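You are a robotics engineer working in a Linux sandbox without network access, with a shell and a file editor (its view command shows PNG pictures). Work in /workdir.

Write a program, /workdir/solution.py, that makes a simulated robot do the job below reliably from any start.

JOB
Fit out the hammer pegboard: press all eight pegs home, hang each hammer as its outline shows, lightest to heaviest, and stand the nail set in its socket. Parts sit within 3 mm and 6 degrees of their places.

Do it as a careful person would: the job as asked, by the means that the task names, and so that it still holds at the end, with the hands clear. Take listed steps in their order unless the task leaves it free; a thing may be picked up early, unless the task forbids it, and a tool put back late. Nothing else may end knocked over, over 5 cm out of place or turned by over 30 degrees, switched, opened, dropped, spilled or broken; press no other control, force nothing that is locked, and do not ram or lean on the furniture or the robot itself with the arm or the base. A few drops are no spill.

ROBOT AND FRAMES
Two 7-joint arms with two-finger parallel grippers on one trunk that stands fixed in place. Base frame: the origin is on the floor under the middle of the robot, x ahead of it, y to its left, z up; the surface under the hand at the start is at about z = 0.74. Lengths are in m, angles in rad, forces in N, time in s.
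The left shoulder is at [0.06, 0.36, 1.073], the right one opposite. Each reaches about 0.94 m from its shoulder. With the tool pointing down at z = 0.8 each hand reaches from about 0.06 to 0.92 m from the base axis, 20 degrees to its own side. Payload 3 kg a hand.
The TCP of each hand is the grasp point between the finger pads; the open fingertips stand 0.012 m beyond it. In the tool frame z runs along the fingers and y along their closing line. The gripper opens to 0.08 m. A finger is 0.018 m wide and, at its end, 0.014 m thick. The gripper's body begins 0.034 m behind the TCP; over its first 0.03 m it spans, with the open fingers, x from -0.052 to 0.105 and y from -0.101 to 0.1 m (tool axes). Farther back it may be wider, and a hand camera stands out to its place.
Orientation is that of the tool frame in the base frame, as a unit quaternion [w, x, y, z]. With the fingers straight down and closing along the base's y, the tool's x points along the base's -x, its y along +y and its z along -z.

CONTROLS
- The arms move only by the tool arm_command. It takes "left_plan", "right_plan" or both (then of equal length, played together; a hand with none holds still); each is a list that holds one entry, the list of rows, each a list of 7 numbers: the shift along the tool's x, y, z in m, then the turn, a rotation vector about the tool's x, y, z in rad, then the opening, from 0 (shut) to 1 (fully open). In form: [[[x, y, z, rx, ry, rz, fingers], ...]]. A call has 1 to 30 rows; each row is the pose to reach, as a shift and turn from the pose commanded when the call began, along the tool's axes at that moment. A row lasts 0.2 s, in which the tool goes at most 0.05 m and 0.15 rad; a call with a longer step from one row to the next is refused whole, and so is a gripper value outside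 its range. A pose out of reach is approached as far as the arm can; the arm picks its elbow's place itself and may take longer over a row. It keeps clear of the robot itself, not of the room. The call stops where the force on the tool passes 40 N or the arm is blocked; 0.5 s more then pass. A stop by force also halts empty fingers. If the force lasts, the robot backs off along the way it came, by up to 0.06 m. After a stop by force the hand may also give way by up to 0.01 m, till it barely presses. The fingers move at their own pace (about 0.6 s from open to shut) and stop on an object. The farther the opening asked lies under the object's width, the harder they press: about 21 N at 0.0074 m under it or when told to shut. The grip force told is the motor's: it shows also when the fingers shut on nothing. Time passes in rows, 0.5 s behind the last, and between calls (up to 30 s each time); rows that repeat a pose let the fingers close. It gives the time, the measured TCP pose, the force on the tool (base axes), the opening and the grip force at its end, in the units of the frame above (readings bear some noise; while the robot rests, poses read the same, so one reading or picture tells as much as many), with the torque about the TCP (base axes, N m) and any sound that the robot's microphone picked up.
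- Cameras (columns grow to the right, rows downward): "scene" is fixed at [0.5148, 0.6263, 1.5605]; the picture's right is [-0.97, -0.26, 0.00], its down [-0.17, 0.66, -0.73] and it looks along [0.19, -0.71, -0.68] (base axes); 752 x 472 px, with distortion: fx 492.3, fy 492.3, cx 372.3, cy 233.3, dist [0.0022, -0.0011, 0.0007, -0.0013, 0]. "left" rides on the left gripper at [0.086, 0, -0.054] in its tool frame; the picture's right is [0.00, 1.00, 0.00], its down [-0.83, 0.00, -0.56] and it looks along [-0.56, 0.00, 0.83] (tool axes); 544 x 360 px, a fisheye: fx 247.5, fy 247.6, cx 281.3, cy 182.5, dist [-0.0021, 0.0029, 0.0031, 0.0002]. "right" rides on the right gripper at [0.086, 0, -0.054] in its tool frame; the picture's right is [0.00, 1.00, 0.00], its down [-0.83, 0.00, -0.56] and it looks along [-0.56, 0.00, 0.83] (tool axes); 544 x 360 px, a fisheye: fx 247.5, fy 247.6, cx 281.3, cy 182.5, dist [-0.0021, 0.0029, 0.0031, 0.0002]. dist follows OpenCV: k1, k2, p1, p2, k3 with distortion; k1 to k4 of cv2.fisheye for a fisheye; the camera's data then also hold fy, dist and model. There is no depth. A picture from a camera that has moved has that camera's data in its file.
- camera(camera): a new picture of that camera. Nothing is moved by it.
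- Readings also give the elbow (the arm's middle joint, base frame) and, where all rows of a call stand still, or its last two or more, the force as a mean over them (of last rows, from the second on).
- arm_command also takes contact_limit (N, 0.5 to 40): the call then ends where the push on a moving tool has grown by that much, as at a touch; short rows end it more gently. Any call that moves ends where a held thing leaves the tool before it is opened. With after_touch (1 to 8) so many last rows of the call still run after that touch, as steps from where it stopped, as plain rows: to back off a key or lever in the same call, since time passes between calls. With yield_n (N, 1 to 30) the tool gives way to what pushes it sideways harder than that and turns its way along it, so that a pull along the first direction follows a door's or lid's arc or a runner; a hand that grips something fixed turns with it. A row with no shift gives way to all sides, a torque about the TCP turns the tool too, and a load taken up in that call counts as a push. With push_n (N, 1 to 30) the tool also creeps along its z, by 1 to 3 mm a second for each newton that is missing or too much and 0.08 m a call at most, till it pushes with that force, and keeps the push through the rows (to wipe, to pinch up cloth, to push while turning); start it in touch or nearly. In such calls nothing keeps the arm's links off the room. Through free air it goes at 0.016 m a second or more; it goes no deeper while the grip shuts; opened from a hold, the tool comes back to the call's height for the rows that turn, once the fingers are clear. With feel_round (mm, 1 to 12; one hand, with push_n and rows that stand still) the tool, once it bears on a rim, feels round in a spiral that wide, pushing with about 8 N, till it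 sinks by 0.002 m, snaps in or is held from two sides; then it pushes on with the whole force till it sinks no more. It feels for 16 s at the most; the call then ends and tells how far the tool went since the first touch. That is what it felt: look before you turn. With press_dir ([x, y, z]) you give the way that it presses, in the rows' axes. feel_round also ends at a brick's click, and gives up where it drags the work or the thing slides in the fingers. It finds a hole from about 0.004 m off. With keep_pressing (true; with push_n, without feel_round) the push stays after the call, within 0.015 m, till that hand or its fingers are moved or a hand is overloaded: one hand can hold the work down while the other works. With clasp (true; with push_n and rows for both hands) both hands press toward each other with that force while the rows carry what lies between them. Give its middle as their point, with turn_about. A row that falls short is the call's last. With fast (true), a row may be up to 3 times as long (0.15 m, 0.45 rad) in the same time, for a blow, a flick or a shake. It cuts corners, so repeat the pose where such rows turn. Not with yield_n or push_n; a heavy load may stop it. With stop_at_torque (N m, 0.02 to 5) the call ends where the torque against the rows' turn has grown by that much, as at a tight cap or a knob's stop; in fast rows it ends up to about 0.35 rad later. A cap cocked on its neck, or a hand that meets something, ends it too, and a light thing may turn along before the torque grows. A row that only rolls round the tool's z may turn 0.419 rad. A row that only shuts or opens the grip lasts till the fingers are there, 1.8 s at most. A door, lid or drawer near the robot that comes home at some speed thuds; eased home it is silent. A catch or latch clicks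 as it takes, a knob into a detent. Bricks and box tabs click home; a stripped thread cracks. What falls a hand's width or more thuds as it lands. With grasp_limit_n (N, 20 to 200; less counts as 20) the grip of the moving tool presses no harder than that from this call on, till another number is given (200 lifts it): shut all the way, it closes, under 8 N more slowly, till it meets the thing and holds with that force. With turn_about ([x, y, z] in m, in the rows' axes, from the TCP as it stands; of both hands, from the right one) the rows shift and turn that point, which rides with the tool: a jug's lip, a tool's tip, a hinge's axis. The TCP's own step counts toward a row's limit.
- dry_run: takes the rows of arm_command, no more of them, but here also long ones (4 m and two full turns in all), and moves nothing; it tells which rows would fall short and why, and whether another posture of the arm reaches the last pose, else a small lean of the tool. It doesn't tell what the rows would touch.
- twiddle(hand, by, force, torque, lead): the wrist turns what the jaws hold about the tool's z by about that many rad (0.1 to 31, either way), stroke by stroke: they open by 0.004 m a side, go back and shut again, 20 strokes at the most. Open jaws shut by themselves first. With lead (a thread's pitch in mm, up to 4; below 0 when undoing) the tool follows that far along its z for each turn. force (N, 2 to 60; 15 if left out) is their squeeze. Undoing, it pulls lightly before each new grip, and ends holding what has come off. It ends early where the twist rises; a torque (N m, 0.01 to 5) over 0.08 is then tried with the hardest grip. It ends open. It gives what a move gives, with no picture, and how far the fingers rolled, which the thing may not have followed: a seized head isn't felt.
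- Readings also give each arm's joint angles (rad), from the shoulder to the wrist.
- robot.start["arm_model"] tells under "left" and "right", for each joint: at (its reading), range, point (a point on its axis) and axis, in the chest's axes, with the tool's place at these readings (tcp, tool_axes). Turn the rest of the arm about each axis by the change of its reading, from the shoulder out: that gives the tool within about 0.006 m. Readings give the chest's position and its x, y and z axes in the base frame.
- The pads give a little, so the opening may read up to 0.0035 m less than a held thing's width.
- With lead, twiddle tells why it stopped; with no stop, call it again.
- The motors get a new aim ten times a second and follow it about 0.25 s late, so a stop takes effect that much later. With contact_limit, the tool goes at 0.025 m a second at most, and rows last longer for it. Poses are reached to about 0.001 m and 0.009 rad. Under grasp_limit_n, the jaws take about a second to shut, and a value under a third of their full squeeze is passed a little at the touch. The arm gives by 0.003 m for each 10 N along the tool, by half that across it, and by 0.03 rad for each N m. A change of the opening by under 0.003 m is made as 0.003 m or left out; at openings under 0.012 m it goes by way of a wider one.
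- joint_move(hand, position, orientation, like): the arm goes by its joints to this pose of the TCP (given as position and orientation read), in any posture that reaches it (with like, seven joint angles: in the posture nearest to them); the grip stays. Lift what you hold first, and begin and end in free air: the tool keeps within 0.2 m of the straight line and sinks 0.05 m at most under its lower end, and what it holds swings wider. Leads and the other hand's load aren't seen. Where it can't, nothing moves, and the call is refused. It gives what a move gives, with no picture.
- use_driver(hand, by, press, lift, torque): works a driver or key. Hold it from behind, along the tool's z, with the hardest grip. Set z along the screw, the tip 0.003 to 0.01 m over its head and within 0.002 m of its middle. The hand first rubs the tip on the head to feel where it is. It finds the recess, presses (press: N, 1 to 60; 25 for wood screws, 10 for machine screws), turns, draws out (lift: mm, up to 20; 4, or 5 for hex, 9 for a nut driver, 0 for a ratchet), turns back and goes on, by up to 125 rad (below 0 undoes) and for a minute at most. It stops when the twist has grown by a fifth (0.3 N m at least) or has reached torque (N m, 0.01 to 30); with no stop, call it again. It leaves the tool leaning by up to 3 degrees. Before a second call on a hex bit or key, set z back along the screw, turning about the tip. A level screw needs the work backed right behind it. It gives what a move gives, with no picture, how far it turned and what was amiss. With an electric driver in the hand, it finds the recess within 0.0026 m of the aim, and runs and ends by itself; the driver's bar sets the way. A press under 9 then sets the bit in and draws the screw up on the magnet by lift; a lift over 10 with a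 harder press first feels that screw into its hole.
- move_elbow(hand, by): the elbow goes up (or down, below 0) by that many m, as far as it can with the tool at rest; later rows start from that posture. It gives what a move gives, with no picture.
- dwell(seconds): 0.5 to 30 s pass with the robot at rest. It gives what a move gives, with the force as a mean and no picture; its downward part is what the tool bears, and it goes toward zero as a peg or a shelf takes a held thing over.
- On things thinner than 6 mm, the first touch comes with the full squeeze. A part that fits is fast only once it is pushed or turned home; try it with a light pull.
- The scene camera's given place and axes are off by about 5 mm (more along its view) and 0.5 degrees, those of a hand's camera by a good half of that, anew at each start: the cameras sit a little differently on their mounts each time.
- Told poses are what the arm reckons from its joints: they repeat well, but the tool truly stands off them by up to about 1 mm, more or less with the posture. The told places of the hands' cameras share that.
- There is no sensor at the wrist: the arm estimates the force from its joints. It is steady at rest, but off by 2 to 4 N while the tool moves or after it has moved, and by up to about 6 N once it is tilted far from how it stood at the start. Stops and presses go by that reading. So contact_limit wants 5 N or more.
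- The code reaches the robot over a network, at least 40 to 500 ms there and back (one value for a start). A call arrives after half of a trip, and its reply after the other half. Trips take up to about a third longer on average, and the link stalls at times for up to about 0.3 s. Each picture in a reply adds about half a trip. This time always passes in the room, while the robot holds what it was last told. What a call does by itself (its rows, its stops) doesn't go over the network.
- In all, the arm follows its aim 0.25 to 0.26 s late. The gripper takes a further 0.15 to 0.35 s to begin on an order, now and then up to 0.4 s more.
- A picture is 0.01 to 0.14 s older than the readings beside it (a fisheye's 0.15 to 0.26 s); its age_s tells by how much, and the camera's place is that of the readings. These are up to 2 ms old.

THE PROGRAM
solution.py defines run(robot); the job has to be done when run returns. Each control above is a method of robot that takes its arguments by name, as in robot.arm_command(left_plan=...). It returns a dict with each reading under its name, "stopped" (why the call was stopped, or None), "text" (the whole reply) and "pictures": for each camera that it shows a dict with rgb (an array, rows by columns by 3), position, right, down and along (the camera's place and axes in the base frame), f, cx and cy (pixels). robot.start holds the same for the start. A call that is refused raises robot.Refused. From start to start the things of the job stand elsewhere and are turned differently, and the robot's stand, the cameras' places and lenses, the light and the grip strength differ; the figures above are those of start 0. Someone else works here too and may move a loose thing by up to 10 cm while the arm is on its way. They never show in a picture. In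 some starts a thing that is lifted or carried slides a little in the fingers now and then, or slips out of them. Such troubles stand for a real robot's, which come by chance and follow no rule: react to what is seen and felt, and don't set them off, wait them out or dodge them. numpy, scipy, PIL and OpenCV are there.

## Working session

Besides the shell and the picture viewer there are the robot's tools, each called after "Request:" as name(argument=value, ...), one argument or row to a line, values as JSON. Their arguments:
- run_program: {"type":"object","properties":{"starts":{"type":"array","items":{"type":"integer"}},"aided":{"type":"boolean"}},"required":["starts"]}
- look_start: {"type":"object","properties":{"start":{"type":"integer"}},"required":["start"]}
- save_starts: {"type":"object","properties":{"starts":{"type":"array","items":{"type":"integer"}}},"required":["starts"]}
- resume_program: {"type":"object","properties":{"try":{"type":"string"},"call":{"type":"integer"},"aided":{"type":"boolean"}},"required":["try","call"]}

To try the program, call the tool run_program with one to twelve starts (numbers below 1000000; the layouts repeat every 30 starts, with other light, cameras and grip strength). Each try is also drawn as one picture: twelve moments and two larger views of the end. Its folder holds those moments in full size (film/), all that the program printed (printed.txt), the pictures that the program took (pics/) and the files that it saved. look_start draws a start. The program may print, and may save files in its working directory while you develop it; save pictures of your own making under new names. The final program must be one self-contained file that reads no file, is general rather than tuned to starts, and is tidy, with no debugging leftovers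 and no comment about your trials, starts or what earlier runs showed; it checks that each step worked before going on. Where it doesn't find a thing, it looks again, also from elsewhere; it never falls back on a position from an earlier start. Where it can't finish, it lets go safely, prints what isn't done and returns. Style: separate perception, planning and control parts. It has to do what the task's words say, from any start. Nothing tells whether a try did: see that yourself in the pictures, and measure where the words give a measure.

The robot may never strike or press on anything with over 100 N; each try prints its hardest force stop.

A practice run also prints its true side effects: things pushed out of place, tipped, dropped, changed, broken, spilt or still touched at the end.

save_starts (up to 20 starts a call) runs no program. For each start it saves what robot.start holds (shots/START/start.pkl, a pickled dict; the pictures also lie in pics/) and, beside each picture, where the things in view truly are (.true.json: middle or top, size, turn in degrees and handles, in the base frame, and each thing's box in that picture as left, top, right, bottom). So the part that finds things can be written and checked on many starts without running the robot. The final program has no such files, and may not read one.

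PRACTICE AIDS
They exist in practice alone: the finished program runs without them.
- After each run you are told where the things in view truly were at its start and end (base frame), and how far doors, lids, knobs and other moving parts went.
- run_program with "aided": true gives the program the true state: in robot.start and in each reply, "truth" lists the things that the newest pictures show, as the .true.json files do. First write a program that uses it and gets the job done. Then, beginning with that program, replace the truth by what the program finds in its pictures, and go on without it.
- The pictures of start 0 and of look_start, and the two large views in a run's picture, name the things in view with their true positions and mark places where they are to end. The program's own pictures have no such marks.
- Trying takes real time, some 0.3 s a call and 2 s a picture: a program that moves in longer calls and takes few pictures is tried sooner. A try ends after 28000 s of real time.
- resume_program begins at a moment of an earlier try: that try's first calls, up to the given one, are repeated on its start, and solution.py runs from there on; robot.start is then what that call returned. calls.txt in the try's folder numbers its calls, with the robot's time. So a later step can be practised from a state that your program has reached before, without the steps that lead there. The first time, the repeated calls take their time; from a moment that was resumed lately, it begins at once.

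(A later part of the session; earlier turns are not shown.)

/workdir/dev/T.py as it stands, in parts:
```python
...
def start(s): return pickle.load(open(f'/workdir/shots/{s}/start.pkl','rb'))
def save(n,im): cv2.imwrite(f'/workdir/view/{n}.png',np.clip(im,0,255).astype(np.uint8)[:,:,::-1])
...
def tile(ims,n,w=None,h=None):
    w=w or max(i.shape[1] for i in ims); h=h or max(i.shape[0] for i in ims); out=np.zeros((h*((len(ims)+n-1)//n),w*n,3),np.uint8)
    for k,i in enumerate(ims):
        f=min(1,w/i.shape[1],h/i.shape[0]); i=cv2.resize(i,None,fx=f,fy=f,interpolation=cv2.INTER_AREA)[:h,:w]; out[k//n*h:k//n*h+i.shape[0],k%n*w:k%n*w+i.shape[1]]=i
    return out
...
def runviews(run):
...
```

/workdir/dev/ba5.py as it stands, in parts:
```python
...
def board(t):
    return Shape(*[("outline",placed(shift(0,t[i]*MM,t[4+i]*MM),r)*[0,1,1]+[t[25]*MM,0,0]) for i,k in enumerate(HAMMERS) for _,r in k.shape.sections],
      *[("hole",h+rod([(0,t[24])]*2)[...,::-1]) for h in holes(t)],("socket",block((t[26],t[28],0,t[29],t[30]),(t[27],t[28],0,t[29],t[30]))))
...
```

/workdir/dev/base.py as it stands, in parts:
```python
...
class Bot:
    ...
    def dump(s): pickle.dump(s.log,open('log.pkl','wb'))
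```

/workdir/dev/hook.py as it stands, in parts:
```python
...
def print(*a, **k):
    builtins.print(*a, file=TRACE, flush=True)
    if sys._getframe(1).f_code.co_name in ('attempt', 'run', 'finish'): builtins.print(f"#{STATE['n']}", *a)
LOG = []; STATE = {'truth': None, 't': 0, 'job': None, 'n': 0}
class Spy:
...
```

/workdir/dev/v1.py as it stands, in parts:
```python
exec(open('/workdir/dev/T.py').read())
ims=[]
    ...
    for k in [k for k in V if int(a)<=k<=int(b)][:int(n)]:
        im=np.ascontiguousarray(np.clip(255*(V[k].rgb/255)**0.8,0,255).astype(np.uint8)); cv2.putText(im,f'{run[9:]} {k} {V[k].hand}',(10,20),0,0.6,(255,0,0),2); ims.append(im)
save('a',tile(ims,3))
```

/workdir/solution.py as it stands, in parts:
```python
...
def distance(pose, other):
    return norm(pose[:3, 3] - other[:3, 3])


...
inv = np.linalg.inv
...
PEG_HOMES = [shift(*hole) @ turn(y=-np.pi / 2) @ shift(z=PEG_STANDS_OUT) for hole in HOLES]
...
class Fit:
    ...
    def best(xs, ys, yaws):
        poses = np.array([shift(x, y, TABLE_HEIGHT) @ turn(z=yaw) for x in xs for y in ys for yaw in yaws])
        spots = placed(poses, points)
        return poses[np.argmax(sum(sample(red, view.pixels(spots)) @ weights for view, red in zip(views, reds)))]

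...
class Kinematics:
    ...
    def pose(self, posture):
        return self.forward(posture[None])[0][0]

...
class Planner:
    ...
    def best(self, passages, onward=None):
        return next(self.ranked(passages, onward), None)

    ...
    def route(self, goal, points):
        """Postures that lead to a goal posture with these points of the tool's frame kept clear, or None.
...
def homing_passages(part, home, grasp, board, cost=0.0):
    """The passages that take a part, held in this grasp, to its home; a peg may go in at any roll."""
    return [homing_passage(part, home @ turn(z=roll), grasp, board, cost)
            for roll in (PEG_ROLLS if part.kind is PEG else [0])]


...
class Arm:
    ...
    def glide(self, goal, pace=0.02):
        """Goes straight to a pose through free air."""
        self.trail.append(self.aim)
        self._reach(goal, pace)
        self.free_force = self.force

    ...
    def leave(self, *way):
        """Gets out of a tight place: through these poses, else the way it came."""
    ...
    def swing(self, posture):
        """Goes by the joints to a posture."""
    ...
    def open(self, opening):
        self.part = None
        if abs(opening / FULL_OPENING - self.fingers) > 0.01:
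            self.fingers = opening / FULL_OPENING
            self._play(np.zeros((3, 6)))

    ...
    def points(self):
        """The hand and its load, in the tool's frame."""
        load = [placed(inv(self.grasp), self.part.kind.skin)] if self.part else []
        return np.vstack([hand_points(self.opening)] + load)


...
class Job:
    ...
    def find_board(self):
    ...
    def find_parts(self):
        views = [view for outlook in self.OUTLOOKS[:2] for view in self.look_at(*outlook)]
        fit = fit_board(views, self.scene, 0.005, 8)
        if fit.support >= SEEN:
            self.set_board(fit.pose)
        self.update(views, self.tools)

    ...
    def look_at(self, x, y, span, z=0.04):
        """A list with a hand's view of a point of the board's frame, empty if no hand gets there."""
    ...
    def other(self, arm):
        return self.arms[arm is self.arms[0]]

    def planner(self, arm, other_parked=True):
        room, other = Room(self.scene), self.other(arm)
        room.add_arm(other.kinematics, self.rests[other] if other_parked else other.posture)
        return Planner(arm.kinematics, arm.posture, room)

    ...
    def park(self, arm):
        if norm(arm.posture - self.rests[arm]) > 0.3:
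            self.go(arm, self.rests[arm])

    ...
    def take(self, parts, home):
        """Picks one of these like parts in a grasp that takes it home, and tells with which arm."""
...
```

```bash
cd /workdir && cat dev/resume.py; cat > dev/x_drop.py <<'E'

def run(robot):
    STATE['truth'] = robot.start.get('truth'); spy = Spy(robot)
    job = Job(spy); job.find_board(); job.find_parts()
    rng = np.random.default_rng(int(abs(robot.start['left_position'][0]) * 1e4))
    def drop(parts, home):
        arm = job.take(parts, home); part = arm.part
        passage = job.planner(arm).best(homing_passages(part, home, arm.grasp, job.scene.board))
        job.park(job.other(arm))
        stops = job.planner(arm, other_parked=False).route(passage.posture, arm.points())
        k = rng.integers(1, len(stops) + 2)
        if distance(arm.pose, arm.kinematics.pose(stops[0])) > 0.01: arm.leave(arm.kinematics.pose(stops[0]))
        for stop in stops[1:k]: arm.swing(stop)
        if k > len(stops): arm.glide(passage.poses[1])
        where = inv(job.scene.board) @ arm.pose @ inv(arm.grasp)
        arm.open(0.07); spy.dwell(seconds=4)
        builtins.print('drop', part.kind.badge, k, len(stops), (where[:3, 3] * 1000).round(), 'axis', where[:3, 2].round(1))
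        part.home = home
        arm.trail = []
    order = [([p], p.kind.home) for p in job.tools]
    for k, home in enumerate(PEG_HOMES):
        try: drop([p for p in job.pegs if p.home is None], home)
        except Setback as e: builtins.print('setback', e)
    for parts, home in order:
        try: drop(parts, home)
        except Setback as e: builtins.print('setback', e)
    for arm in job.arms: job.park(arm)
    for o in job.OUTLOOKS[:2]: job.look_at(*o)
    builtins.print('board', job.scene.board[:3, 3])
    pickle.dump((robot.start, LOG), open('log.pkl', 'wb'))
E
cat src/[a-z]_*.py dev/hook.py dev/x_drop.py > solution.py; python3 -m py_compile solution.py
```

```text
# ---------------- resume support ----------------
import glob
def true_part_pose(kind, t, board):
    P = kind.shape.points; c = (P.min(0) + P.max(0)) / 2
    if t['tilt'] < 45: return shift(*t['centre']) @ turn(z=np.radians(t['yaw'] + 90) * (kind is not PEG)) @ shift(*-c)
    return shift(*t['centre']) @ turn(z=np.radians(t['yaw'] + 90)) @ LYING @ turn(y=np.radians(t['tilt'] - 90)) @ shift(*-c)
def resumed_job(robot, run_name, call):
    S, L = pickle.load(open(glob.glob(f'/workdir/runs/{run_name}/log.pkl')[0], 'rb'))
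    spy = Spy(robot); now = robot.start; spy.start = S
    job = Job(spy)
    pegs = np.array([t['centre'] for t in S['truth'] if 'peg' in t['name'] and 'board' not in t['name']])
    board = shift(pegs[:, 0].min() + 0.248, (pegs[:, 1].min() + pegs[:, 1].max()) / 2, 0.74); job.set_board(board)
    for arm in job.arms:
        arm._note(now); arm.aim = arm.pose; arm.fingers = min(arm.opening / FULL_OPENING, 1)
    known = {}
    for rep in [S] + [r for _, _, r in L[:call]]:
        for t in rep.get('truth') or []:
            known[t['name']] = t
            if 'peg' in t['name'] and t['tilt'] > 80 and t['centre'][0] > board[0, 3] - 0.03:
                known[int(np.argmin(abs(HOLES[:, 1] + board[1, 3] - t['centre'][1])))] = t
    for k, peg in enumerate(job.pegs):
        if k in known: peg.home, peg.done, peg.pose = PEG_HOMES[k], True, board @ PEG_HOMES[k]
    for part in job.tools:
        t = next(t for n, t in known.items() if isinstance(n, str) and {'red': 'nail set'}.get(part.kind.badge, part.kind.badge) in n)
        part.pose = true_part_pose(part.kind, t, board)
        if t['tilt'] < 45: part.home, part.done = part.kind.home, True
    STATE['n'] = 0
    return job, spy
def finish(robot, S):
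    pickle.dump((S, LOG), open('log.pkl', 'wb')); print('calls', STATE['n'], 't', STATE['t'], 'cpu', time.process_time())
def camera_passage(target, yaw, pitch, span, over, opening=FULL_OPENING):
    along = turn(z=yaw) @ turn(y=pitch)      # x axis: the view
    tilt = np.arctan2(0.56, 0.83)
    tool = along @ turn(y=np.pi / 2) @ turn(z=np.pi * over) @ turn(y=tilt)
    tool[:3, 3] = target - span * along[:3, 0] - tool[:3, :3] @ CAMERA_PLACE
    return Passage([tool], opening)
```

Request:
run_program(
  starts=[6,8,21,27],
  aided=true,
)

```text
start 6: the program ran to its end; ended at 473 s after 235 calls; force stops 0; side effects: none; picture: runs/021_start6/film.png
truly, at the start (base frame, m): yellow tack hammer middle [0.701, -0.135, 0.748], turned -96.0 degrees; green curved claw hammer middle [0.679, -0.31, 0.751], turned -88.0 degrees; black straight claw hammer middle [0.691, 0.288, 0.752], turned -84.0 degrees; white cross peen hammer middle [0.709, 0.111, 0.753], turned -100.0 degrees; nail set middle [0.684, -0.384, 0.756], turned -90.0 degrees; hammer peg middle [0.622, 0.009, 0.782], turned -90.0 degrees; hammer peg middle [0.622, -0.039, 0.782], turned -90.0 degrees; hammer peg middle [0.664, 0.009, 0.782], turned -90.0 degrees; hammer peg middle [0.664, -0.039, 0.782], turned -90.0 degrees; hammer peg middle [0.706, 0.009, 0.782], turned -90.0 degrees; hammer peg middle [0.706, -0.039, 0.782], turned -90.0 degrees; hammer peg middle [0.748, 0.009, 0.782], turned -90.0 degrees; hammer peg middle [0.748, -0.039, 0.782], turned -90.0 degrees
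truly, at the end (base frame, m): yellow tack hammer middle [0.739, 0.237, 0.761], turned -1.0 degrees; green curved claw hammer middle [0.786, -0.056, 0.762], turned -22.0 degrees; black straight claw hammer middle [0.691, 0.288, 0.752], turned -84.0 degrees; white cross peen hammer middle [0.708, 0.113, 0.753], turned -100.0 degrees; nail set middle [0.725, -0.318, 0.745], turned -54.0 degrees; hammer peg middle [0.618, 0.054, 0.749], turned 82.0 degrees; hammer peg middle [0.846, 0.178, 0.749], turned 29.0 degrees; hammer peg middle [0.577, 0.074, 0.749], turned -87.0 degrees; hammer peg middle [0.697, 0.202, 0.749], turned -131.0 degrees; hammer peg middle [0.735, -0.02, 0.769], turned 173.0 degrees; hammer peg middle [0.655, 0.086, 0.749], turned 92.0 degrees; hammer peg middle [0.669, -0.211, 0.749], turned 51.0 degrees; hammer peg middle [0.64, -0.088, 0.749], turned -68.0 degrees; worn face middle [0.583, -0.5, 0.757], turned -90.0 degrees
drop walnut 5 5 [-142.  220.  268.] axis [-1. -0.  0.]
drop walnut 2 5 [-223.   57.  196.] axis [-0.5 -0.4  0.8]
drop walnut 3 5 [-178.   57.  218.] axis [-0.8 -0.5  0.4]
drop walnut 3 5 [-179.   12.  215.] axis [-0.8 -0.4  0.4]
drop walnut 4 5 [-151.  -25.  241.] axis [-0.9 -0.2  0.2]
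drop walnut 4 4 [-142.  -78.  267.] axis [-1. -0.  0.]
drop walnut 3 5 [-148.  -79.  214.] axis [-0.8  0.6  0.2]
drop walnut 3 5 [-148.  -81.  211.] axis [-0.8  0.6  0.2]
drop yellow 6 5 [-94. 199. 300.] axis [ 0. -0.  1.]
drop green 5 4 [-97.  86. 309.] axis [0. 0. 1.]
setback the fingers met something on their way
setback the fingers met something on their way
drop red 2 6 [-155. -338.  145.] axis [ 0.5  0.7 -0.4]
board [ 0.9 -0.   0.7]

start 8: the program ran to its end; ended at 495 s after 242 calls; force stops 0; side effects: hb peg1 on the floor; picture: runs/021_start8/film.png
truly, at the start (base frame, m): yellow tack hammer middle [0.664, -0.158, 0.748], turned -80.0 degrees; green curved claw hammer middle [0.717, -0.298, 0.751], turned -97.0 degrees; black straight claw hammer middle [0.714, 0.261, 0.752], turned -90.0 degrees; white cross peen hammer middle [0.658, 0.111, 0.753], turned -92.0 degrees; nail set middle [0.684, -0.384, 0.756], turned -90.0 degrees; hammer peg middle [0.622, 0.009, 0.782], turned -90.0 degrees; hammer peg middle [0.622, -0.039, 0.782], turned -90.0 degrees; hammer peg middle [0.664, 0.009, 0.782], turned -90.0 degrees; hammer peg middle [0.664, -0.039, 0.782], turned -90.0 degrees; hammer peg middle [0.706, 0.009, 0.782], turned -90.0 degrees; hammer peg middle [0.706, -0.039, 0.782], turned -90.0 degrees; hammer peg middle [0.748, 0.009, 0.782], turned -90.0 degrees; hammer peg middle [0.748, -0.039, 0.782], turned -90.0 degrees
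truly, at the end (base frame, m): yellow tack hammer middle [0.665, -0.158, 0.749], turned -81.0 degrees; green curved claw hammer middle [0.797, -0.132, 0.78], turned 135.0 degrees; black straight claw hammer middle [0.684, 0.25, 0.752], turned -89.0 degrees; white cross peen hammer middle [0.645, 0.083, 0.764], turned -110.0 degrees; nail set middle [0.752, -0.294, 0.745], turned -96.0 degrees; hammer peg middle [0.784, 0.145, 0.749], turned 50.0 degrees; hammer peg middle [0.684, 0.063, 0.751], turned -24.0 degrees; hammer peg middle [0.633, 0.076, 0.749], turned 136.0 degrees; hammer peg middle [0.701, 0.004, 0.784], turned -78.0 degrees; hammer peg middle [0.58, 0.049, 0.749], turned 172.0 degrees; hammer peg middle [0.67, -0.125, 0.749], turned 68.0 degrees; worn face middle [0.583, -0.5, 0.757], turned -90.0 degrees
drop walnut 5 5 [-142.  220.  268.] axis [-1. -0.  0.]
drop walnut 1 5 [-248.   23.  163.] axis [ 0. -0.  1.]
drop walnut 2 5 [-192.   38.  196.] axis [-0.5 -0.4  0.8]
drop walnut 3 5 [-179.   12.  216.] axis [-0.8 -0.4  0.4]
drop walnut 1 5 [-165.   24.  163.] axis [0. 0. 1.]
drop walnut 4 4 [-142.  -78.  267.] axis [-1. -0. -0.]
drop walnut 4 5 [-146. -120.  231.] axis [-1.   0.3 -0. ]
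drop walnut 6 6 [-142. -200.  252.] axis [-1.  0. -0.]
drop yellow 1 5 [ -93. -128.   89.] axis [1.  0.2 0. ]
drop green 5 4 [-96.  87. 309.] axis [0. 0. 1.]
drop black 1 4 [-46. 278. 111.] axis [ 1. -0.  0.]
drop white 2 5 [-120.   33.  185.] axis [ 0.9 -0.2  0.4]
drop red 4 6 [-125. -300.  178.] axis [-0.6 -0.7 -0.5]
board [ 0.9 -0.   0.7]

start 21: the program ran to its end; ended at 540 s after 253 calls; force stops 0; side effects: none; picture: runs/021_start21/film.png
truly, at the start (base frame, m): yellow tack hammer middle [0.667, -0.151, 0.748], turned -106.0 degrees; green curved claw hammer middle [0.661, -0.308, 0.751], turned -88.0 degrees; black straight claw hammer middle [0.702, 0.281, 0.752], turned -90.0 degrees; white cross peen hammer middle [0.723, 0.122, 0.753], turned -84.0 degrees; nail set middle [0.684, -0.384, 0.756], turned -90.0 degrees; hammer peg middle [0.622, 0.009, 0.782], turned -90.0 degrees; hammer peg middle [0.622, -0.039, 0.782], turned -90.0 degrees; hammer peg middle [0.664, 0.009, 0.782], turned -90.0 degrees; hammer peg middle [0.664, -0.039, 0.782], turned -90.0 degrees; hammer peg middle [0.706, 0.009, 0.782], turned -90.0 degrees; hammer peg middle [0.706, -0.039, 0.782], turned -90.0 degrees; hammer peg middle [0.748, 0.009, 0.782], turned -90.0 degrees; hammer peg middle [0.748, -0.039, 0.782], turned -90.0 degrees
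truly, at the end (base frame, m): yellow tack hammer middle [0.667, -0.152, 0.749], turned -106.0 degrees; green curved claw hammer middle [0.731, -0.054, 0.77], turned -85.0 degrees; black straight claw hammer middle [0.818, -0.092, 0.864], turned -90.0 degrees; white cross peen hammer middle [0.681, -0.021, 0.774], turned -87.0 degrees; nail set middle [0.732, -0.471, 0.745], turned -71.0 degrees; hammer peg middle [0.622, 0.009, 0.782], turned -70.0 degrees; hammer peg middle [0.689, 0.135, 0.749], turned -34.0 degrees; hammer peg middle [0.744, 0.059, 0.749], turned -99.0 degrees; hammer peg middle [0.114, 0.155, 0.055], turned 45.0 degrees; hammer peg middle [0.855, 0.074, 0.749], turned -15.0 degrees; hammer peg middle [0.659, 0.165, 0.749], turned 45.0 degrees; hammer peg middle [0.673, 0.038, 0.759], turned -178.0 degrees; hammer peg middle [0.714, -0.138, 0.749], turned -133.0 degrees; worn face middle [0.583, -0.5, 0.757], turned -90.0 degrees
drop walnut 5 5 [-142.  220.  269.] axis [-1. -0.  0.]
drop walnut 1 5 [-248.   25.  163.] axis [-0.  0.  1.]
drop walnut 5 5 [-142.  110.  266.] axis [-1. -0.  0.]
drop walnut 2 5 [-193.   -9.  194.] axis [-0.5 -0.4  0.8]
drop walnut 6 5 [-85. -28. 261.] axis [-1.  0. -0.]
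drop walnut 5 4 [-84. -78. 267.] axis [-1. -0. -0.]
drop walnut 3 5 [-149.  -79.  213.] axis [-0.8  0.6  0.2]
drop walnut 2 6 [-142.   -8.  196.] axis [-0.3  0.5  0.8]
setback the fingers met something on their way
drop green 3 4 [-128.  -21.  284.] axis [0.6 0.1 0.8]
drop black 5 4 [-98. -52. 310.] axis [ 0. -0.  1.]
setback the fingers met something on their way
drop red 2 5 [-133. -331.  125.] axis [ 0.4  0.8 -0.5]
board [ 0.9 -0.   0.7]

start 27: the program ran to its end; ended at 423 s after 215 calls; force stops 1, the hardest at 47 N; side effects: none; picture: runs/021_start27/film.png
truly, at the start (base frame, m): yellow tack hammer middle [0.663, -0.15, 0.748], turned -110.0 degrees; green curved claw hammer middle [0.687, -0.305, 0.751], turned -90.0 degrees; black straight claw hammer middle [0.72, 0.269, 0.752], turned -94.0 degrees; white cross peen hammer middle [0.658, 0.116, 0.753], turned -80.0 degrees; nail set middle [0.684, -0.384, 0.756], turned -90.0 degrees; hammer peg middle [0.622, 0.009, 0.782], turned -90.0 degrees; hammer peg middle [0.622, -0.039, 0.782], turned -90.0 degrees; hammer peg middle [0.664, 0.009, 0.782], turned -90.0 degrees; hammer peg middle [0.664, -0.039, 0.782], turned -90.0 degrees; hammer peg middle [0.706, 0.009, 0.782], turned -90.0 degrees; hammer peg middle [0.706, -0.039, 0.782], turned -90.0 degrees; hammer peg middle [0.748, 0.009, 0.782], turned -90.0 degrees; hammer peg middle [0.748, -0.039, 0.782], turned -90.0 degrees
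truly, at the end (base frame, m): yellow tack hammer middle [0.663, -0.15, 0.748], turned -110.0 degrees; green curved claw hammer middle [0.669, -0.305, 0.751], turned -91.0 degrees; black straight claw hammer middle [0.698, 0.099, 0.764], turned -96.0 degrees; white cross peen hammer middle [0.655, 0.122, 0.753], turned -76.0 degrees; nail set middle [0.684, -0.384, 0.756], turned -90.0 degrees; hammer peg middle [0.669, 0.103, 0.749], turned 115.0 degrees; hammer peg middle [0.714, 0.092, 0.749], turned 180.0 degrees; hammer peg middle [0.708, 0.051, 0.75], turned -3.0 degrees; hammer peg middle [0.729, 0.074, 0.755], turned 27.0 degrees; hammer peg middle [0.706, 0.009, 0.782], turned -91.0 degrees; hammer peg middle [0.689, -0.136, 0.749], turned 83.0 degrees; hammer peg middle [0.838, 0.085, 0.749], turned -10.0 degrees; hammer peg middle [0.819, -0.145, 0.749], turned 124.0 degrees; worn face middle [0.583, -0.5, 0.757], turned -90.0 degrees
drop walnut 4 5 [-193.  164.  268.] axis [-1.  -0.2  0.1]
drop walnut 5 5 [-142.  179.  268.] axis [-1. -0. -0.]
drop walnut 3 5 [-178.   58.  218.] axis [-0.8 -0.5  0.4]
drop walnut 2 5 [-192.   -9.  194.] axis [-0.5 -0.4  0.8]
drop walnut 1 5 [-163.   24.  163.] axis [ 0. -0.  1.]
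drop walnut 2 4 [-160.  -53.  207.] axis [-0.5 -0.3  0.8]
drop walnut 6 5 [ -84. -154.  252.] axis [-1.  0.  0.]
drop walnut 2 6 [-130.  -10.  183.] axis [-0.4  0.4  0.8]
setback the fingers met something on their way
drop green 1 4 [ -74. -289.  109.] axis [ 1. -0.  0.]
drop black 3 5 [-98. 118. 252.] axis [0.8 0.  0.5]
setback the fingers met something on their way
setback the right arm was stopped on its way (stopped (right hand): the force on the tool passed its limit at 47 N (the readings are from after the stop); the commanded pose is now the measured one)
board [ 0.9 -0.   0.7]
```

```bash
cd /workdir && cat > dev/v2.py <<'E'
exec(open('/workdir/dev/T.py').read())
ims=[]
for run in sys.argv[1:]:
    S,L,V=runviews(run)
    for k in list(V)[-2:]:
        im=np.ascontiguousarray(np.clip(255*(V[k].rgb/255)**0.8,0,255).astype(np.uint8)[::-1,::-1]); cv2.putText(im,f'{run[9:]} {k} {V[k].hand}',(10,20),0,0.6,(255,0,0),2); ims.append(im)
    ims.append(cv2.imread(sorted(glob.glob(f'/workdir/runs/{run}/film/*'))[-1])[:,:,::-1])
save('a',tile(ims,3,544,360))
E
python3 dev/v2.py 021_start6 021_start8 021_start21 021_start27; grep -B6 -A2 "passed its limit" runs/021_start27/trace.txt | cut -c1-150
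```

```text
  #197 t=396 arm_c r [684.9 132.5 789.2] F[0.0, -4.3, 2.8] o42.4   
  #198 t=398 arm_c r [688.5 133.  789. ] F[-1.1, -2.0, 2.0] o42.4 {'contact_limit': 9.0} the force on the tool changed by as much as was asked 
plan_fetch right red cost 0.74 (0.3s)
  #199 t=399 arm_c r [688.6 132.8 789. ] F[-0.3, -2.1, 1.3] o35.4   
  #200 t=401 arm_c r [674.4 134.7 808.8] F[-0.2, -3.8, -1.8] o35.4   
  #201 t=402 arm_c r [671.7 132.7 806.9] F[-0.4, -3.3, -0.8] o35.4   
  #202 t=403 joint r [690.6 -21.9 821.1] F[-0.1, -1.9, 0.2] o41.3  dq 0.07 the force on the tool passed its limit at 47 N (the readings are from after
  #203 t=405 joint r [ 577.4 -181.3  947.9] F[1.4, -2.1, -0.6] o41.3  dq 0.00  
  #204 t=407 joint r [ 463.6 -340.9 1073.4] F[1.4, -2.3, -0.1] o41.3  dq 0.03  
```

View /workdir/view/a.png

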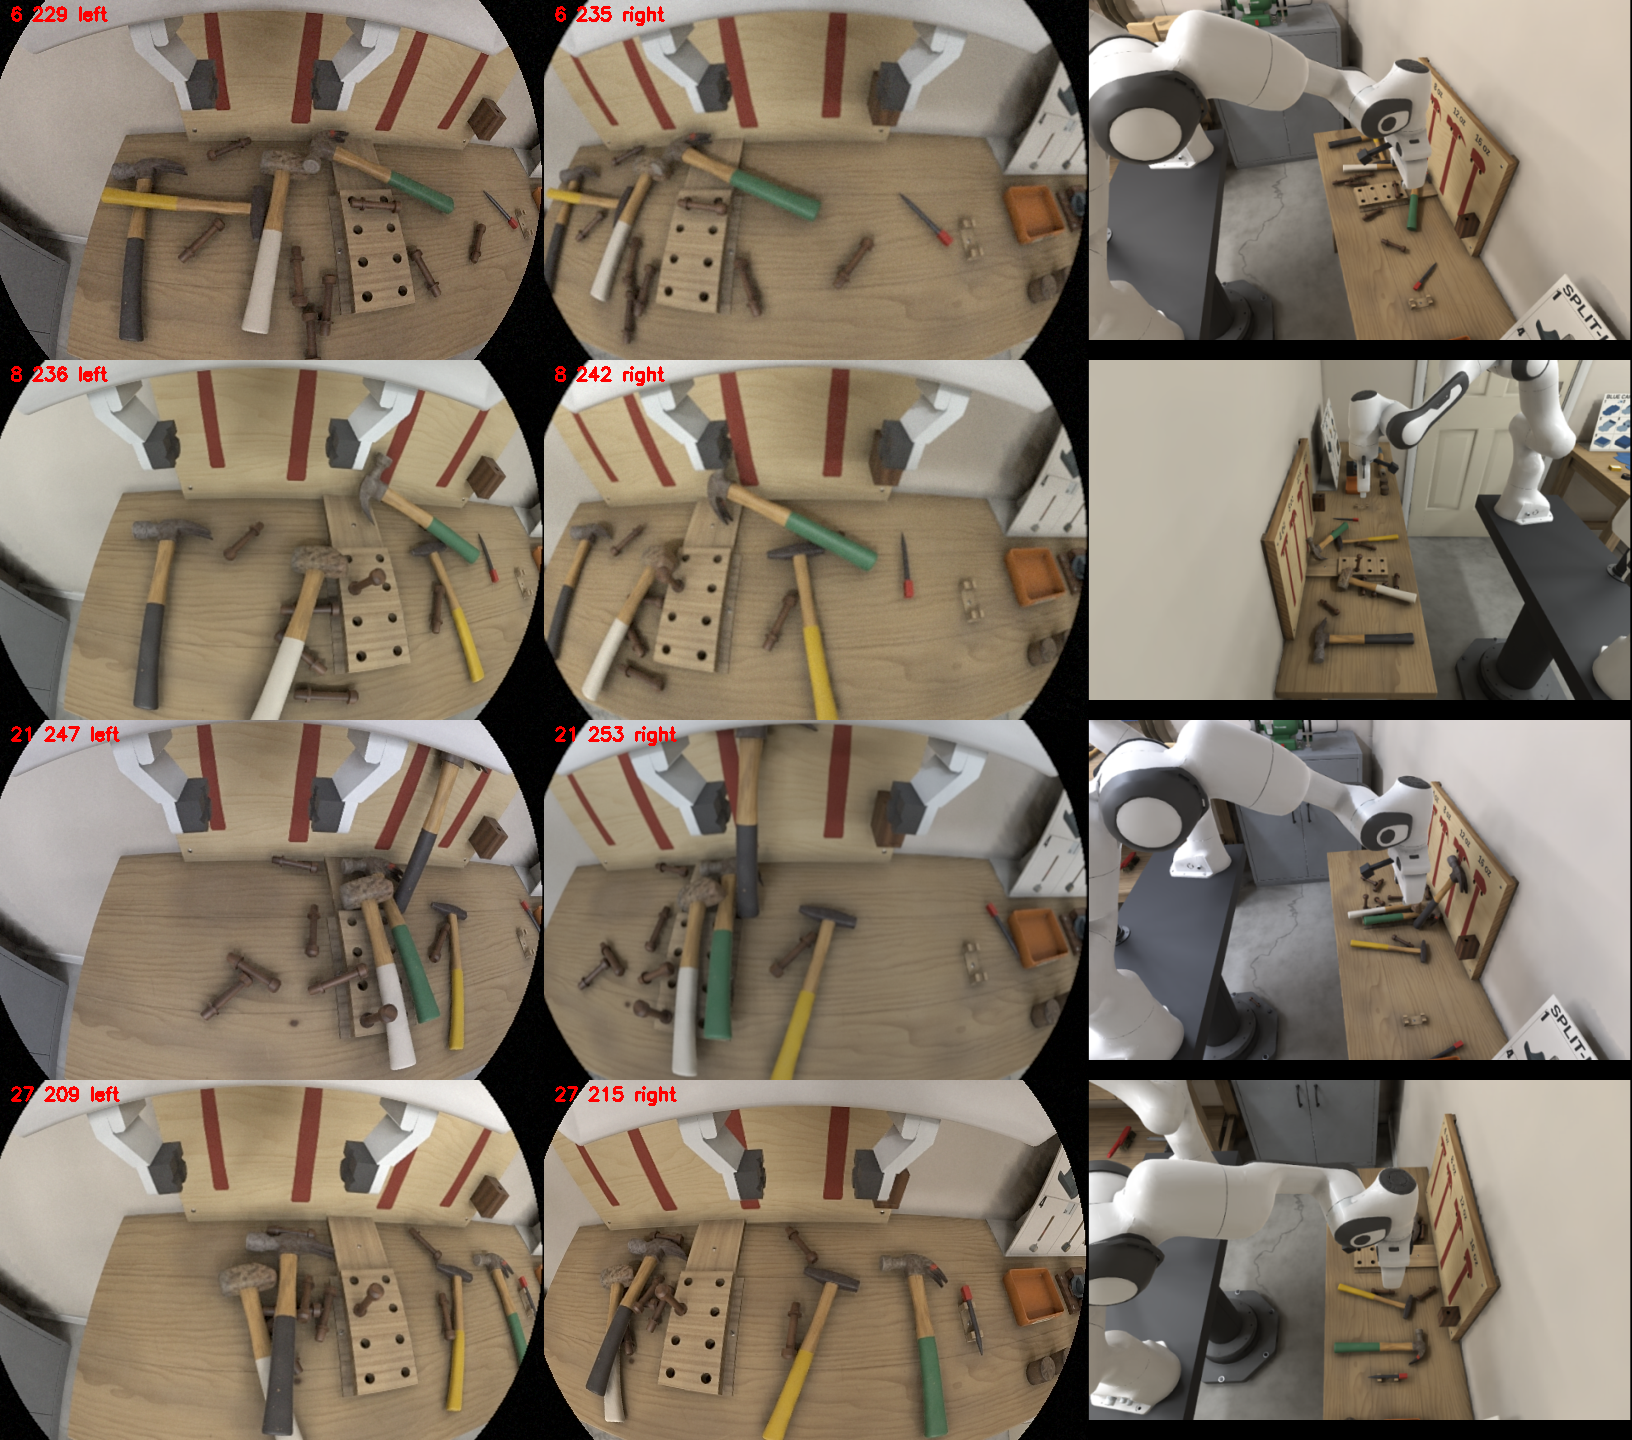

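```bash
cd /workdir && wc -l src/*.py && cat src/a_geometry.py src/b_models.py
```

```text
   78 src/a_geometry.py
  232 src/b_models.py
  390 src/c_perception.py
  277 src/d_planning.py
  215 src/e_passages.py
  145 src/f_control.py
  403 src/g_job.py
 1740 total
"""Fits out the hammer pegboard: presses the pegs home, hangs the hammers and stands the nail set.

The file has six parts: geometry, models, perception, planning, control and the job.
A pose is a 4 x 4 matrix. Tables of shapes are in mm, all else is in m, rad and N.
"""
from dataclasses import dataclass, replace
from heapq import merge
from itertools import cycle, product, repeat

import cv2
import numpy as np
from scipy.spatial.transform import Rotation

MM = 0.001


class Setback(Exception):
    """A step did not work; the job may look again and retry."""


class Slip(Setback):
    """A part has left the fingers."""


# ======================================================================================
# Geometry
# ======================================================================================

def shift(x=0.0, y=0.0, z=0.0):
    pose = np.eye(4)
    pose[:3, 3] = x, y, z
    return pose


def turn(x=0.0, y=0.0, z=0.0):
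    pose = np.eye(4)
    pose[:3, :3] = cv2.Rodrigues(np.array([x, y, z], float))[0]
    return pose


def step(six):
    """The pose made of a shift and a rotation vector."""
    return shift(*six[:3]) @ turn(*six[3:])


def step_between(start, end):
    """The shift and rotation vector that lead from one pose to another, in the axes of the first."""
    change = inv(start) @ end
    return np.r_[change[:3, 3], Rotation.from_matrix(change[:3, :3]).as_rotvec()]


def line(start, end, count):
    """Evenly spaced poses after start, up to end."""
    whole = step_between(start, end)
    return [start @ step(whole * (k + 1) / count) for k in range(count)]


def placed(pose, points):
    """Points given in a frame, in the axes that its pose (or each of many poses) is given in."""
    points = np.asarray(points, float)
    if pose.ndim == 2:
        return points @ pose[:3, :3].T + pose[:3, 3]
    return points @ pose[:, :3, :3].transpose(0, 2, 1) + pose[:, None, :3, 3]


def norm(vectors):
    return np.linalg.norm(vectors, axis=-1)


def distance(pose, other):
    return norm(pose[:3, 3] - other[:3, 3])


def is_upright(pose):
    return pose[2, 2] > 0.9


inv = np.linalg.inv


# ======================================================================================
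# Models
#
# The board's frame stands on the table under the board's face, in line with the middle
# of the peg rack: x into the board, y to the left, z up. A part's frame is at its top
# (head, knob or cap) with z pointing out of that top; a hanging hammer has the board's axes.
# ======================================================================================

class Shape:
    """A union of convex pieces, each spanning two neighbouring rings of a painted section."""

    def __init__(self, *sections):
        self.sections = sections
        self.pieces = [np.vstack(rings[k:k + 2]) for _, rings in sections for k in range(len(rings) - 1)]
        self.paints = [paint for paint, rings in sections for _ in range(len(rings) - 1)]
        self.points = np.vstack(self.pieces)


def oval(squareness):
    """A unit ring: a circle at squareness 2, more and more a square above that."""
    angle = np.linspace(0, 2 * np.pi, 16, endpoint=False)
    circle = np.c_[np.cos(angle), np.sin(angle)]
    return np.sign(circle) * np.abs(circle) ** (2 / squareness)


def rod(stations, flatten=1.0, squareness=2):
    """Rings along -z from (distance from the top, radius)."""
    ring = oval(squareness)
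    return np.array([np.c_[ring * [flatten * radius, radius], np.full(len(ring), -depth)]
                     for depth, radius in stations]) * MM


def bar(stations, squareness):
    """Rings along y from (y, top, bottom, half thickness)."""
    across, up = oval(squareness).T
    return np.array([np.c_[across * half, np.full(len(up), y), (up * (bottom - top) - top - bottom) / 2]
                     for y, top, bottom, half in stations]) * MM


def block(*stations):
    """Oblong rings along z from (z, x from, x to, y from, y to)."""
    return np.array([[(x0, y0, z), (x1, y0, z), (x1, y1, z), (x0, y1, z)] for z, x0, x1, y0, y1 in stations]) * MM


def skin(rings, spacing):
    """Points over the sides of a section, about a spacing apart."""
    patches = []
    for near, far in zip(rings, rings[1:]):
        for ring in np.linspace(near, far, 2 + int(norm(far - near).max() / spacing)):
            patches += [np.linspace(a, b, 1 + int(norm(b - a) / spacing), endpoint=False)
                        for a, b in zip(ring, np.roll(ring, 1, axis=0))]
    points = np.vstack(patches)
    return points[np.unique(np.round(points / (spacing / 2)), axis=0, return_index=True)[1]]


@dataclass(eq=False)
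class Kind:
    """What is known of a part before it is seen."""
    name: str
    shape: Shape
    badge: str            # the paint that gives it away
    length: float
    width: float          # between the pads
    rest_height: float    # of its axis, lying on a top
    balance: float        # distance of the centre of mass from the top
    home: np.ndarray = None    # in the board's frame

    def __post_init__(self):
        self.skin = np.vstack([skin(rings, 6 * MM) for _, rings in self.shape.sections])


def hammer_kind(name, colour, y, balance, head, handle):
    shape = Shape(*[("steel", rings) for rings in head], ("ash", handle[:4]), (colour, handle[3:]))
    half, _, _ = shape.points.max(0)
    return Kind(name, shape, colour, -handle[-1, 0, 2], 2 * handle[2, :, 1].max(), half, balance * MM,
                shift(-COLLAR - half - 2 * MM, y * MM, 290 * MM))


COLLAR = 3 * MM
HAMMERS = [
    hammer_kind("4 oz tack hammer", "yellow", 199.3, 59, [
        bar([(42.6, 6.2, 11.8, 2.8), (41.2, 4.4, 13.3, 4), (24.3, 2, 16.8, 6.1), (10.3, 0.5, 18.4, 9),
             (-2.1, 0, 18.2, 9.1), (-13.6, 0.1, 17.6, 8.6), (-34.3, 1.8, 15.5, 6.6), (-35, 3.3, 14.3, 5.7)], 4.1)],
        rod([(15, 8.7), (45, 7.8), (73, 7.1), (112.2, 8.9), (175, 9.2), (222, 10.2), (225, 8.8)], 0.8, 2.6)),
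    hammer_kind("8 oz curved claw hammer", "green", 86.3, 72, [
        bar([(48.2, 4.9, 21.1, 8.9), (46.6, 0.9, 24, 11.6), (36, 0.7, 23.8, 11.6), (31.1, 3.4, 20.1, 8.5),
             (25.1, 4.1, 18.5, 7.6), (10, 3.5, 20.6, 9.4)], 2),
        rod([(0, 9.5), (1.8, 12.6), (35.9, 13.7), (36.5, 12.1)], 0.73, 3.8),
        bar([(-3.4, -0.2, 20, 9.5), (-9.3, 0.5, 20.3, 9.2), (-18, 3.5, 20.4, 9.8), (-25.4, 8, 23.8, 10.5),
             (-33.2, 15.5, 30.7, 10.6), (-41, 28.4, 40.1, 10.7), (-47.3, 45.6, 49.1, 10.8)], 5.8)],
        rod([(35, 11.3), (57, 10.3), (79, 9.4), (125, 11.6), (200, 12.2), (245.7, 13.9), (250, 12.5)], 0.74, 2.9)),
    hammer_kind("12 oz straight claw hammer", "black", -53.7, 63, [
        bar([(60.3, 4.6, 24, 10.1), (58.8, 1.1, 27.4, 13.2), (36.7, 0.7, 27.4, 13.2), (31.4, 4, 25, 10.3),
             (24.6, 6.1, 23.7, 9), (11.1, 2.2, 26.6, 11.9)], 2.1),
        rod([(0.2, 10.9), (0.6, 12.7), (37.7, 15.3), (38.2, 13.3)], 0.7, 4.5),
        bar([(-3.5, 0, 17.8, 10.8), (-13.7, 0.6, 18.3, 10.2), (-26.5, 4.1, 17.6, 11.1), (-38.7, 8.6, 19.4, 11),
             (-51.7, 15.9, 22.9, 11.1), (-63.2, 24.7, 26.1, 11)], 5.9)],
        rod([(36, 11.9), (60, 10.5), (85, 9.7), (128.6, 12), (208, 12.7), (253.8, 14.3), (258, 12.9)], 0.77, 2.8)),
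    hammer_kind("16 oz cross peen hammer", "white", -177.6, 53, [
        bar([(33, 6.7, 28.8, 11.6), (30.9, 3.3, 32.7, 14), (22.9, 1.3, 34, 14.9), (3.2, 0, 34, 16.1),
             (-15.2, 0.3, 34.3, 16), (-25.6, 5.9, 33.8, 14.7), (-34, 12.9, 31.8, 13.7), (-37, 16.6, 28.6, 11.7)], 3.4)],
        rod([(30, 11.5), (52, 10.4), (74, 9.3), (120.8, 11.7), (192, 12.4), (236.1, 13.9), (240, 11.9)], 0.78, 2.6)),
]
PEG = Kind("peg", Shape(("walnut", rod([(0, 6), (3, 8.9), (10.6, 8.9)])), ("walnut", rod([(9, 4.8), (56, 4.8)])),
                        ("walnut", rod([(55, 8.9), (58, 8.9)])), ("walnut", rod([(57, 5.7), (71, 5.7), (72, 4.8)]))),
           "walnut", 72 * MM, 10 * MM, 9 * MM, 32 * MM)
SEATED_PEG = Shape(*PEG.shape.sections[:3])
PEG_STANDS_OUT = 58 * MM
NAIL_SET = Kind("nail set", Shape(("red", rod([(0, 5.4), (20.5, 5.4)], squareness=12)),
                                  ("steel", rod([(20, 3.85), (81.5, 3.85), (104, 1.1)]))),
                "red", 104 * MM, 11 * MM, 5 * MM, 40 * MM, shift(-30 * MM, -243.4 * MM, 189 * MM))

SHOWN_AT_HOME = {PEG: SEATED_PEG, NAIL_SET: Shape(NAIL_SET.shape.sections[0], ("steel", rod([(20, 3.85), (53, 3.85)])))}

# Each paint as the logarithm of its colour over the table's: brightness, red-green, yellow-blue.
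TINTS = {"yellow": (0.04, 0.04, 0.86), "green": (-0.27, -0.57, -0.26), "black": (-0.62, -0.12, -0.3),
         "white": (0.58, -0.12, -0.26), "ash": (0.09, 0.08, 0.19), "steel": (-0.5, -0.05, -0.19),
         "red": (-0.31, 0.67, 0.25), "walnut": (-0.55, 0.16, 0.08)}

HOLES = np.array([(0, 220.9, 267.9), (0, 178.8, 268), (0, 110.6, 266.2), (0, 63.6, 261.8), (0, -28.6, 260.9),
                  (0, -77.7, 267.3), (0, -154.1, 251.6), (0, -200.2, 251.5)]) * MM
PEG_HOMES = [shift(*hole) @ turn(y=-np.pi / 2) @ shift(z=PEG_STANDS_OUT) for hole in HOLES]
RACK_PLACES = [shift((-248 + 42 * row) * MM, side * MM, 78 * MM) for side in (24, -24) for row in range(4)]
SOCKET = block((77.6, -44.8, 0, -261, -227.5), (135, -44.8, 0, -261, -227.5))
SOCKET_TOP = SOCKET[..., 2].max()

# What shows on the board's face: the painted outlines, the holes and the socket.
BOARD = Shape(*[("outline", placed(kind.home, rings) * [0, 1, 1])
                for kind in HAMMERS for _, rings in kind.shape.sections],
              *[("hole", hole + rod([(0, 5.9)] * 2)[..., ::-1]) for hole in HOLES], ("socket", SOCKET))

TABLE_HEIGHT = 0.74
FURNITURE = {
    "table": block((-60, -355, 22, -1100, 395), (0, -355, 22, -1100, 395)),
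    "socket": SOCKET,
    "rack": block((0, -266, 0, -40, 40), (20, -266, 0, -40, 40)),
    "rack's foot": block((0, -266, -104, -55, 55), (4, -266, -104, -55, 55)),
    "wall": block((-700, 20, 200, -1500, 1500), (1200, 20, 200, -1500, 1500)),
    "board": block((0, 0, 22, -277, 265), (345, 0, 22, -277, 265)),
    "cradle": block((0, -214, -157, -381, -358), (18, -214, -157, -381, -358)),
    "other work": block((0, -310, 0, -1100, -470), (35, -310, 0, -1100, -470)),
    "other tools": block((0, -330, 0, -1100, -640), (150, -330, 0, -1100, -640)),
    "poster": block((0, -80, 22, -1100, -495), (330, -80, 22, -1100, -495)),
}
TOPS = {"table": 0.0, "rack": 20 * MM, "rack's foot": 4 * MM, "cradle": 11 * MM}    # the heights at which they bear
ROBOT_STAND = block((0, -400, 200, -550, 550), (750, -400, 200, -550, 550))
ARM_BASE = block((-340, -90, 90, -90, 90), (90, -90, 90, -90, 90))

# The dark finger pads of the open hand as its camera sees them, in the tool's frame.
PAD_RIM = np.array([(8, 49.9, 10.7), (8, 38.6, 10.5), (-1, 38, 9.4), (-6, 39.1, 8.1), (-10, 40.6, -4.2),
                    (-10, 49.3, -4.1), (8, 49.6, -4.6)]) * MM
PADS = Shape(*[("pad", [PAD_RIM * [1, side, 1]] * 2) for side in (1, -1)])

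CAMERA_PLACE, CAMERA_ALONG = np.array([(0.086, 0, -0.054), (-0.56, 0, 0.83)])
FULL_OPENING = 0.08
PALM_DEPTH = 34 * MM
FINGER = block((12, -9, 9, 0, 13), (-5, -9, 9, 0, 15), (-22, -10.5, 10.5, 0, 26), (-34, -10.5, 10.5, 0, 26))
HAND_BODY = [block((-34, 0, 0, -80, 80), (-34, -21, 21, -101, 101), (-60, -26, 26, -103, 103),
                   (-100, -32, 32, -95, 95), (-135, -42, 42, -90, 90)),
             block((-47, -52, -22, -32, 32), (-85, -52, -22, -32, 32)),
             block((-47, 88, 100, -18, 18), (-68, 72, 114, -18, 18), (-90, 30, 100, -18, 18))]
PALM_EDGE = Shape(*[("hand", block((-34, -21, 21, y, y + 26), (-50, -24, 24, y, y + 26)))
                    for y in range(-104, 104, 26)])


def fingers(points, opening):
    """Points of one finger, for both fingers at an opening."""
    return [(points + [0, opening / 2, 0]) * [1, side, 1] for side in (1, -1)]


FINGER_SKIN = skin(FINGER, 6 * MM)
BODY_SKIN = np.vstack([skin(rings, 11 * MM) for rings in HAND_BODY])


def hand_points(opening):
    return np.vstack([BODY_SKIN] + fingers(FINGER_SKIN, opening))


@dataclass(eq=False)
class Part:
    kind: Kind
    pose: np.ndarray = None    # in the base frame; None while it is held or lost
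    home: np.ndarray = None    # in the board's frame, once it has been put there
    done: bool = False         # seen to sit there as it should
    placings: int = 0          # how often it has been put there

    @property
    def shape(self):
        """As much of it as shows."""
        return self.kind.shape if self.home is None else SHOWN_AT_HOME.get(self.kind, self.kind.shape)

    def lose(self):
        self.pose, self.home, self.done = None, None, False


LYING = turn(y=np.pi / 2)


def top_under(points):
    """The heights of what things lie on at these points of the board's frame."""
    heights = np.zeros(np.shape(points)[:-1])
    for name, height in TOPS.items():
        corners = FURNITURE[name][0, :, :2]
        over = (points[..., :2] > corners.min(0)) & (points[..., :2] < corners.max(0))
        heights = np.maximum(heights, height * over.all(-1))
    return heights


def laid_down(board, kind, pose):
    """The pose of a part that lies at rest with the place and heading of this one; a hammer's handle slopes."""
    bearing = shift(z=-0.015 if kind in HAMMERS else -kind.balance)
    local = inv(board) @ pose @ bearing
    level = shift(*local[:2, 3], top_under(local[:3, 3]) + kind.rest_height) @ turn(z=np.arctan2(*local[1::-1, 2]))
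    handle = placed(inv(bearing), kind.skin[kind.skin[:, 2] < -0.05])
    spots = placed(level @ LYING, handle)
    slope = ((spots[:, 2] - top_under(spots)) / -handle[:, 2]).min() if kind in HAMMERS else 0
    return board @ level @ LYING @ turn(y=-max(slope, -0.15)) @ inv(bearing)


@dataclass
class Scene:
    board: np.ndarray
    parts: list

    def standing(self, without=()):
        return [part for part in self.parts if part.pose is not None and part not in without]

    def free_rack_places(self):
        places = [self.board @ place for place in RACK_PLACES]
        return [place for place in places if all(distance(place, part.pose) > 0.015 for part in self.standing())]
```

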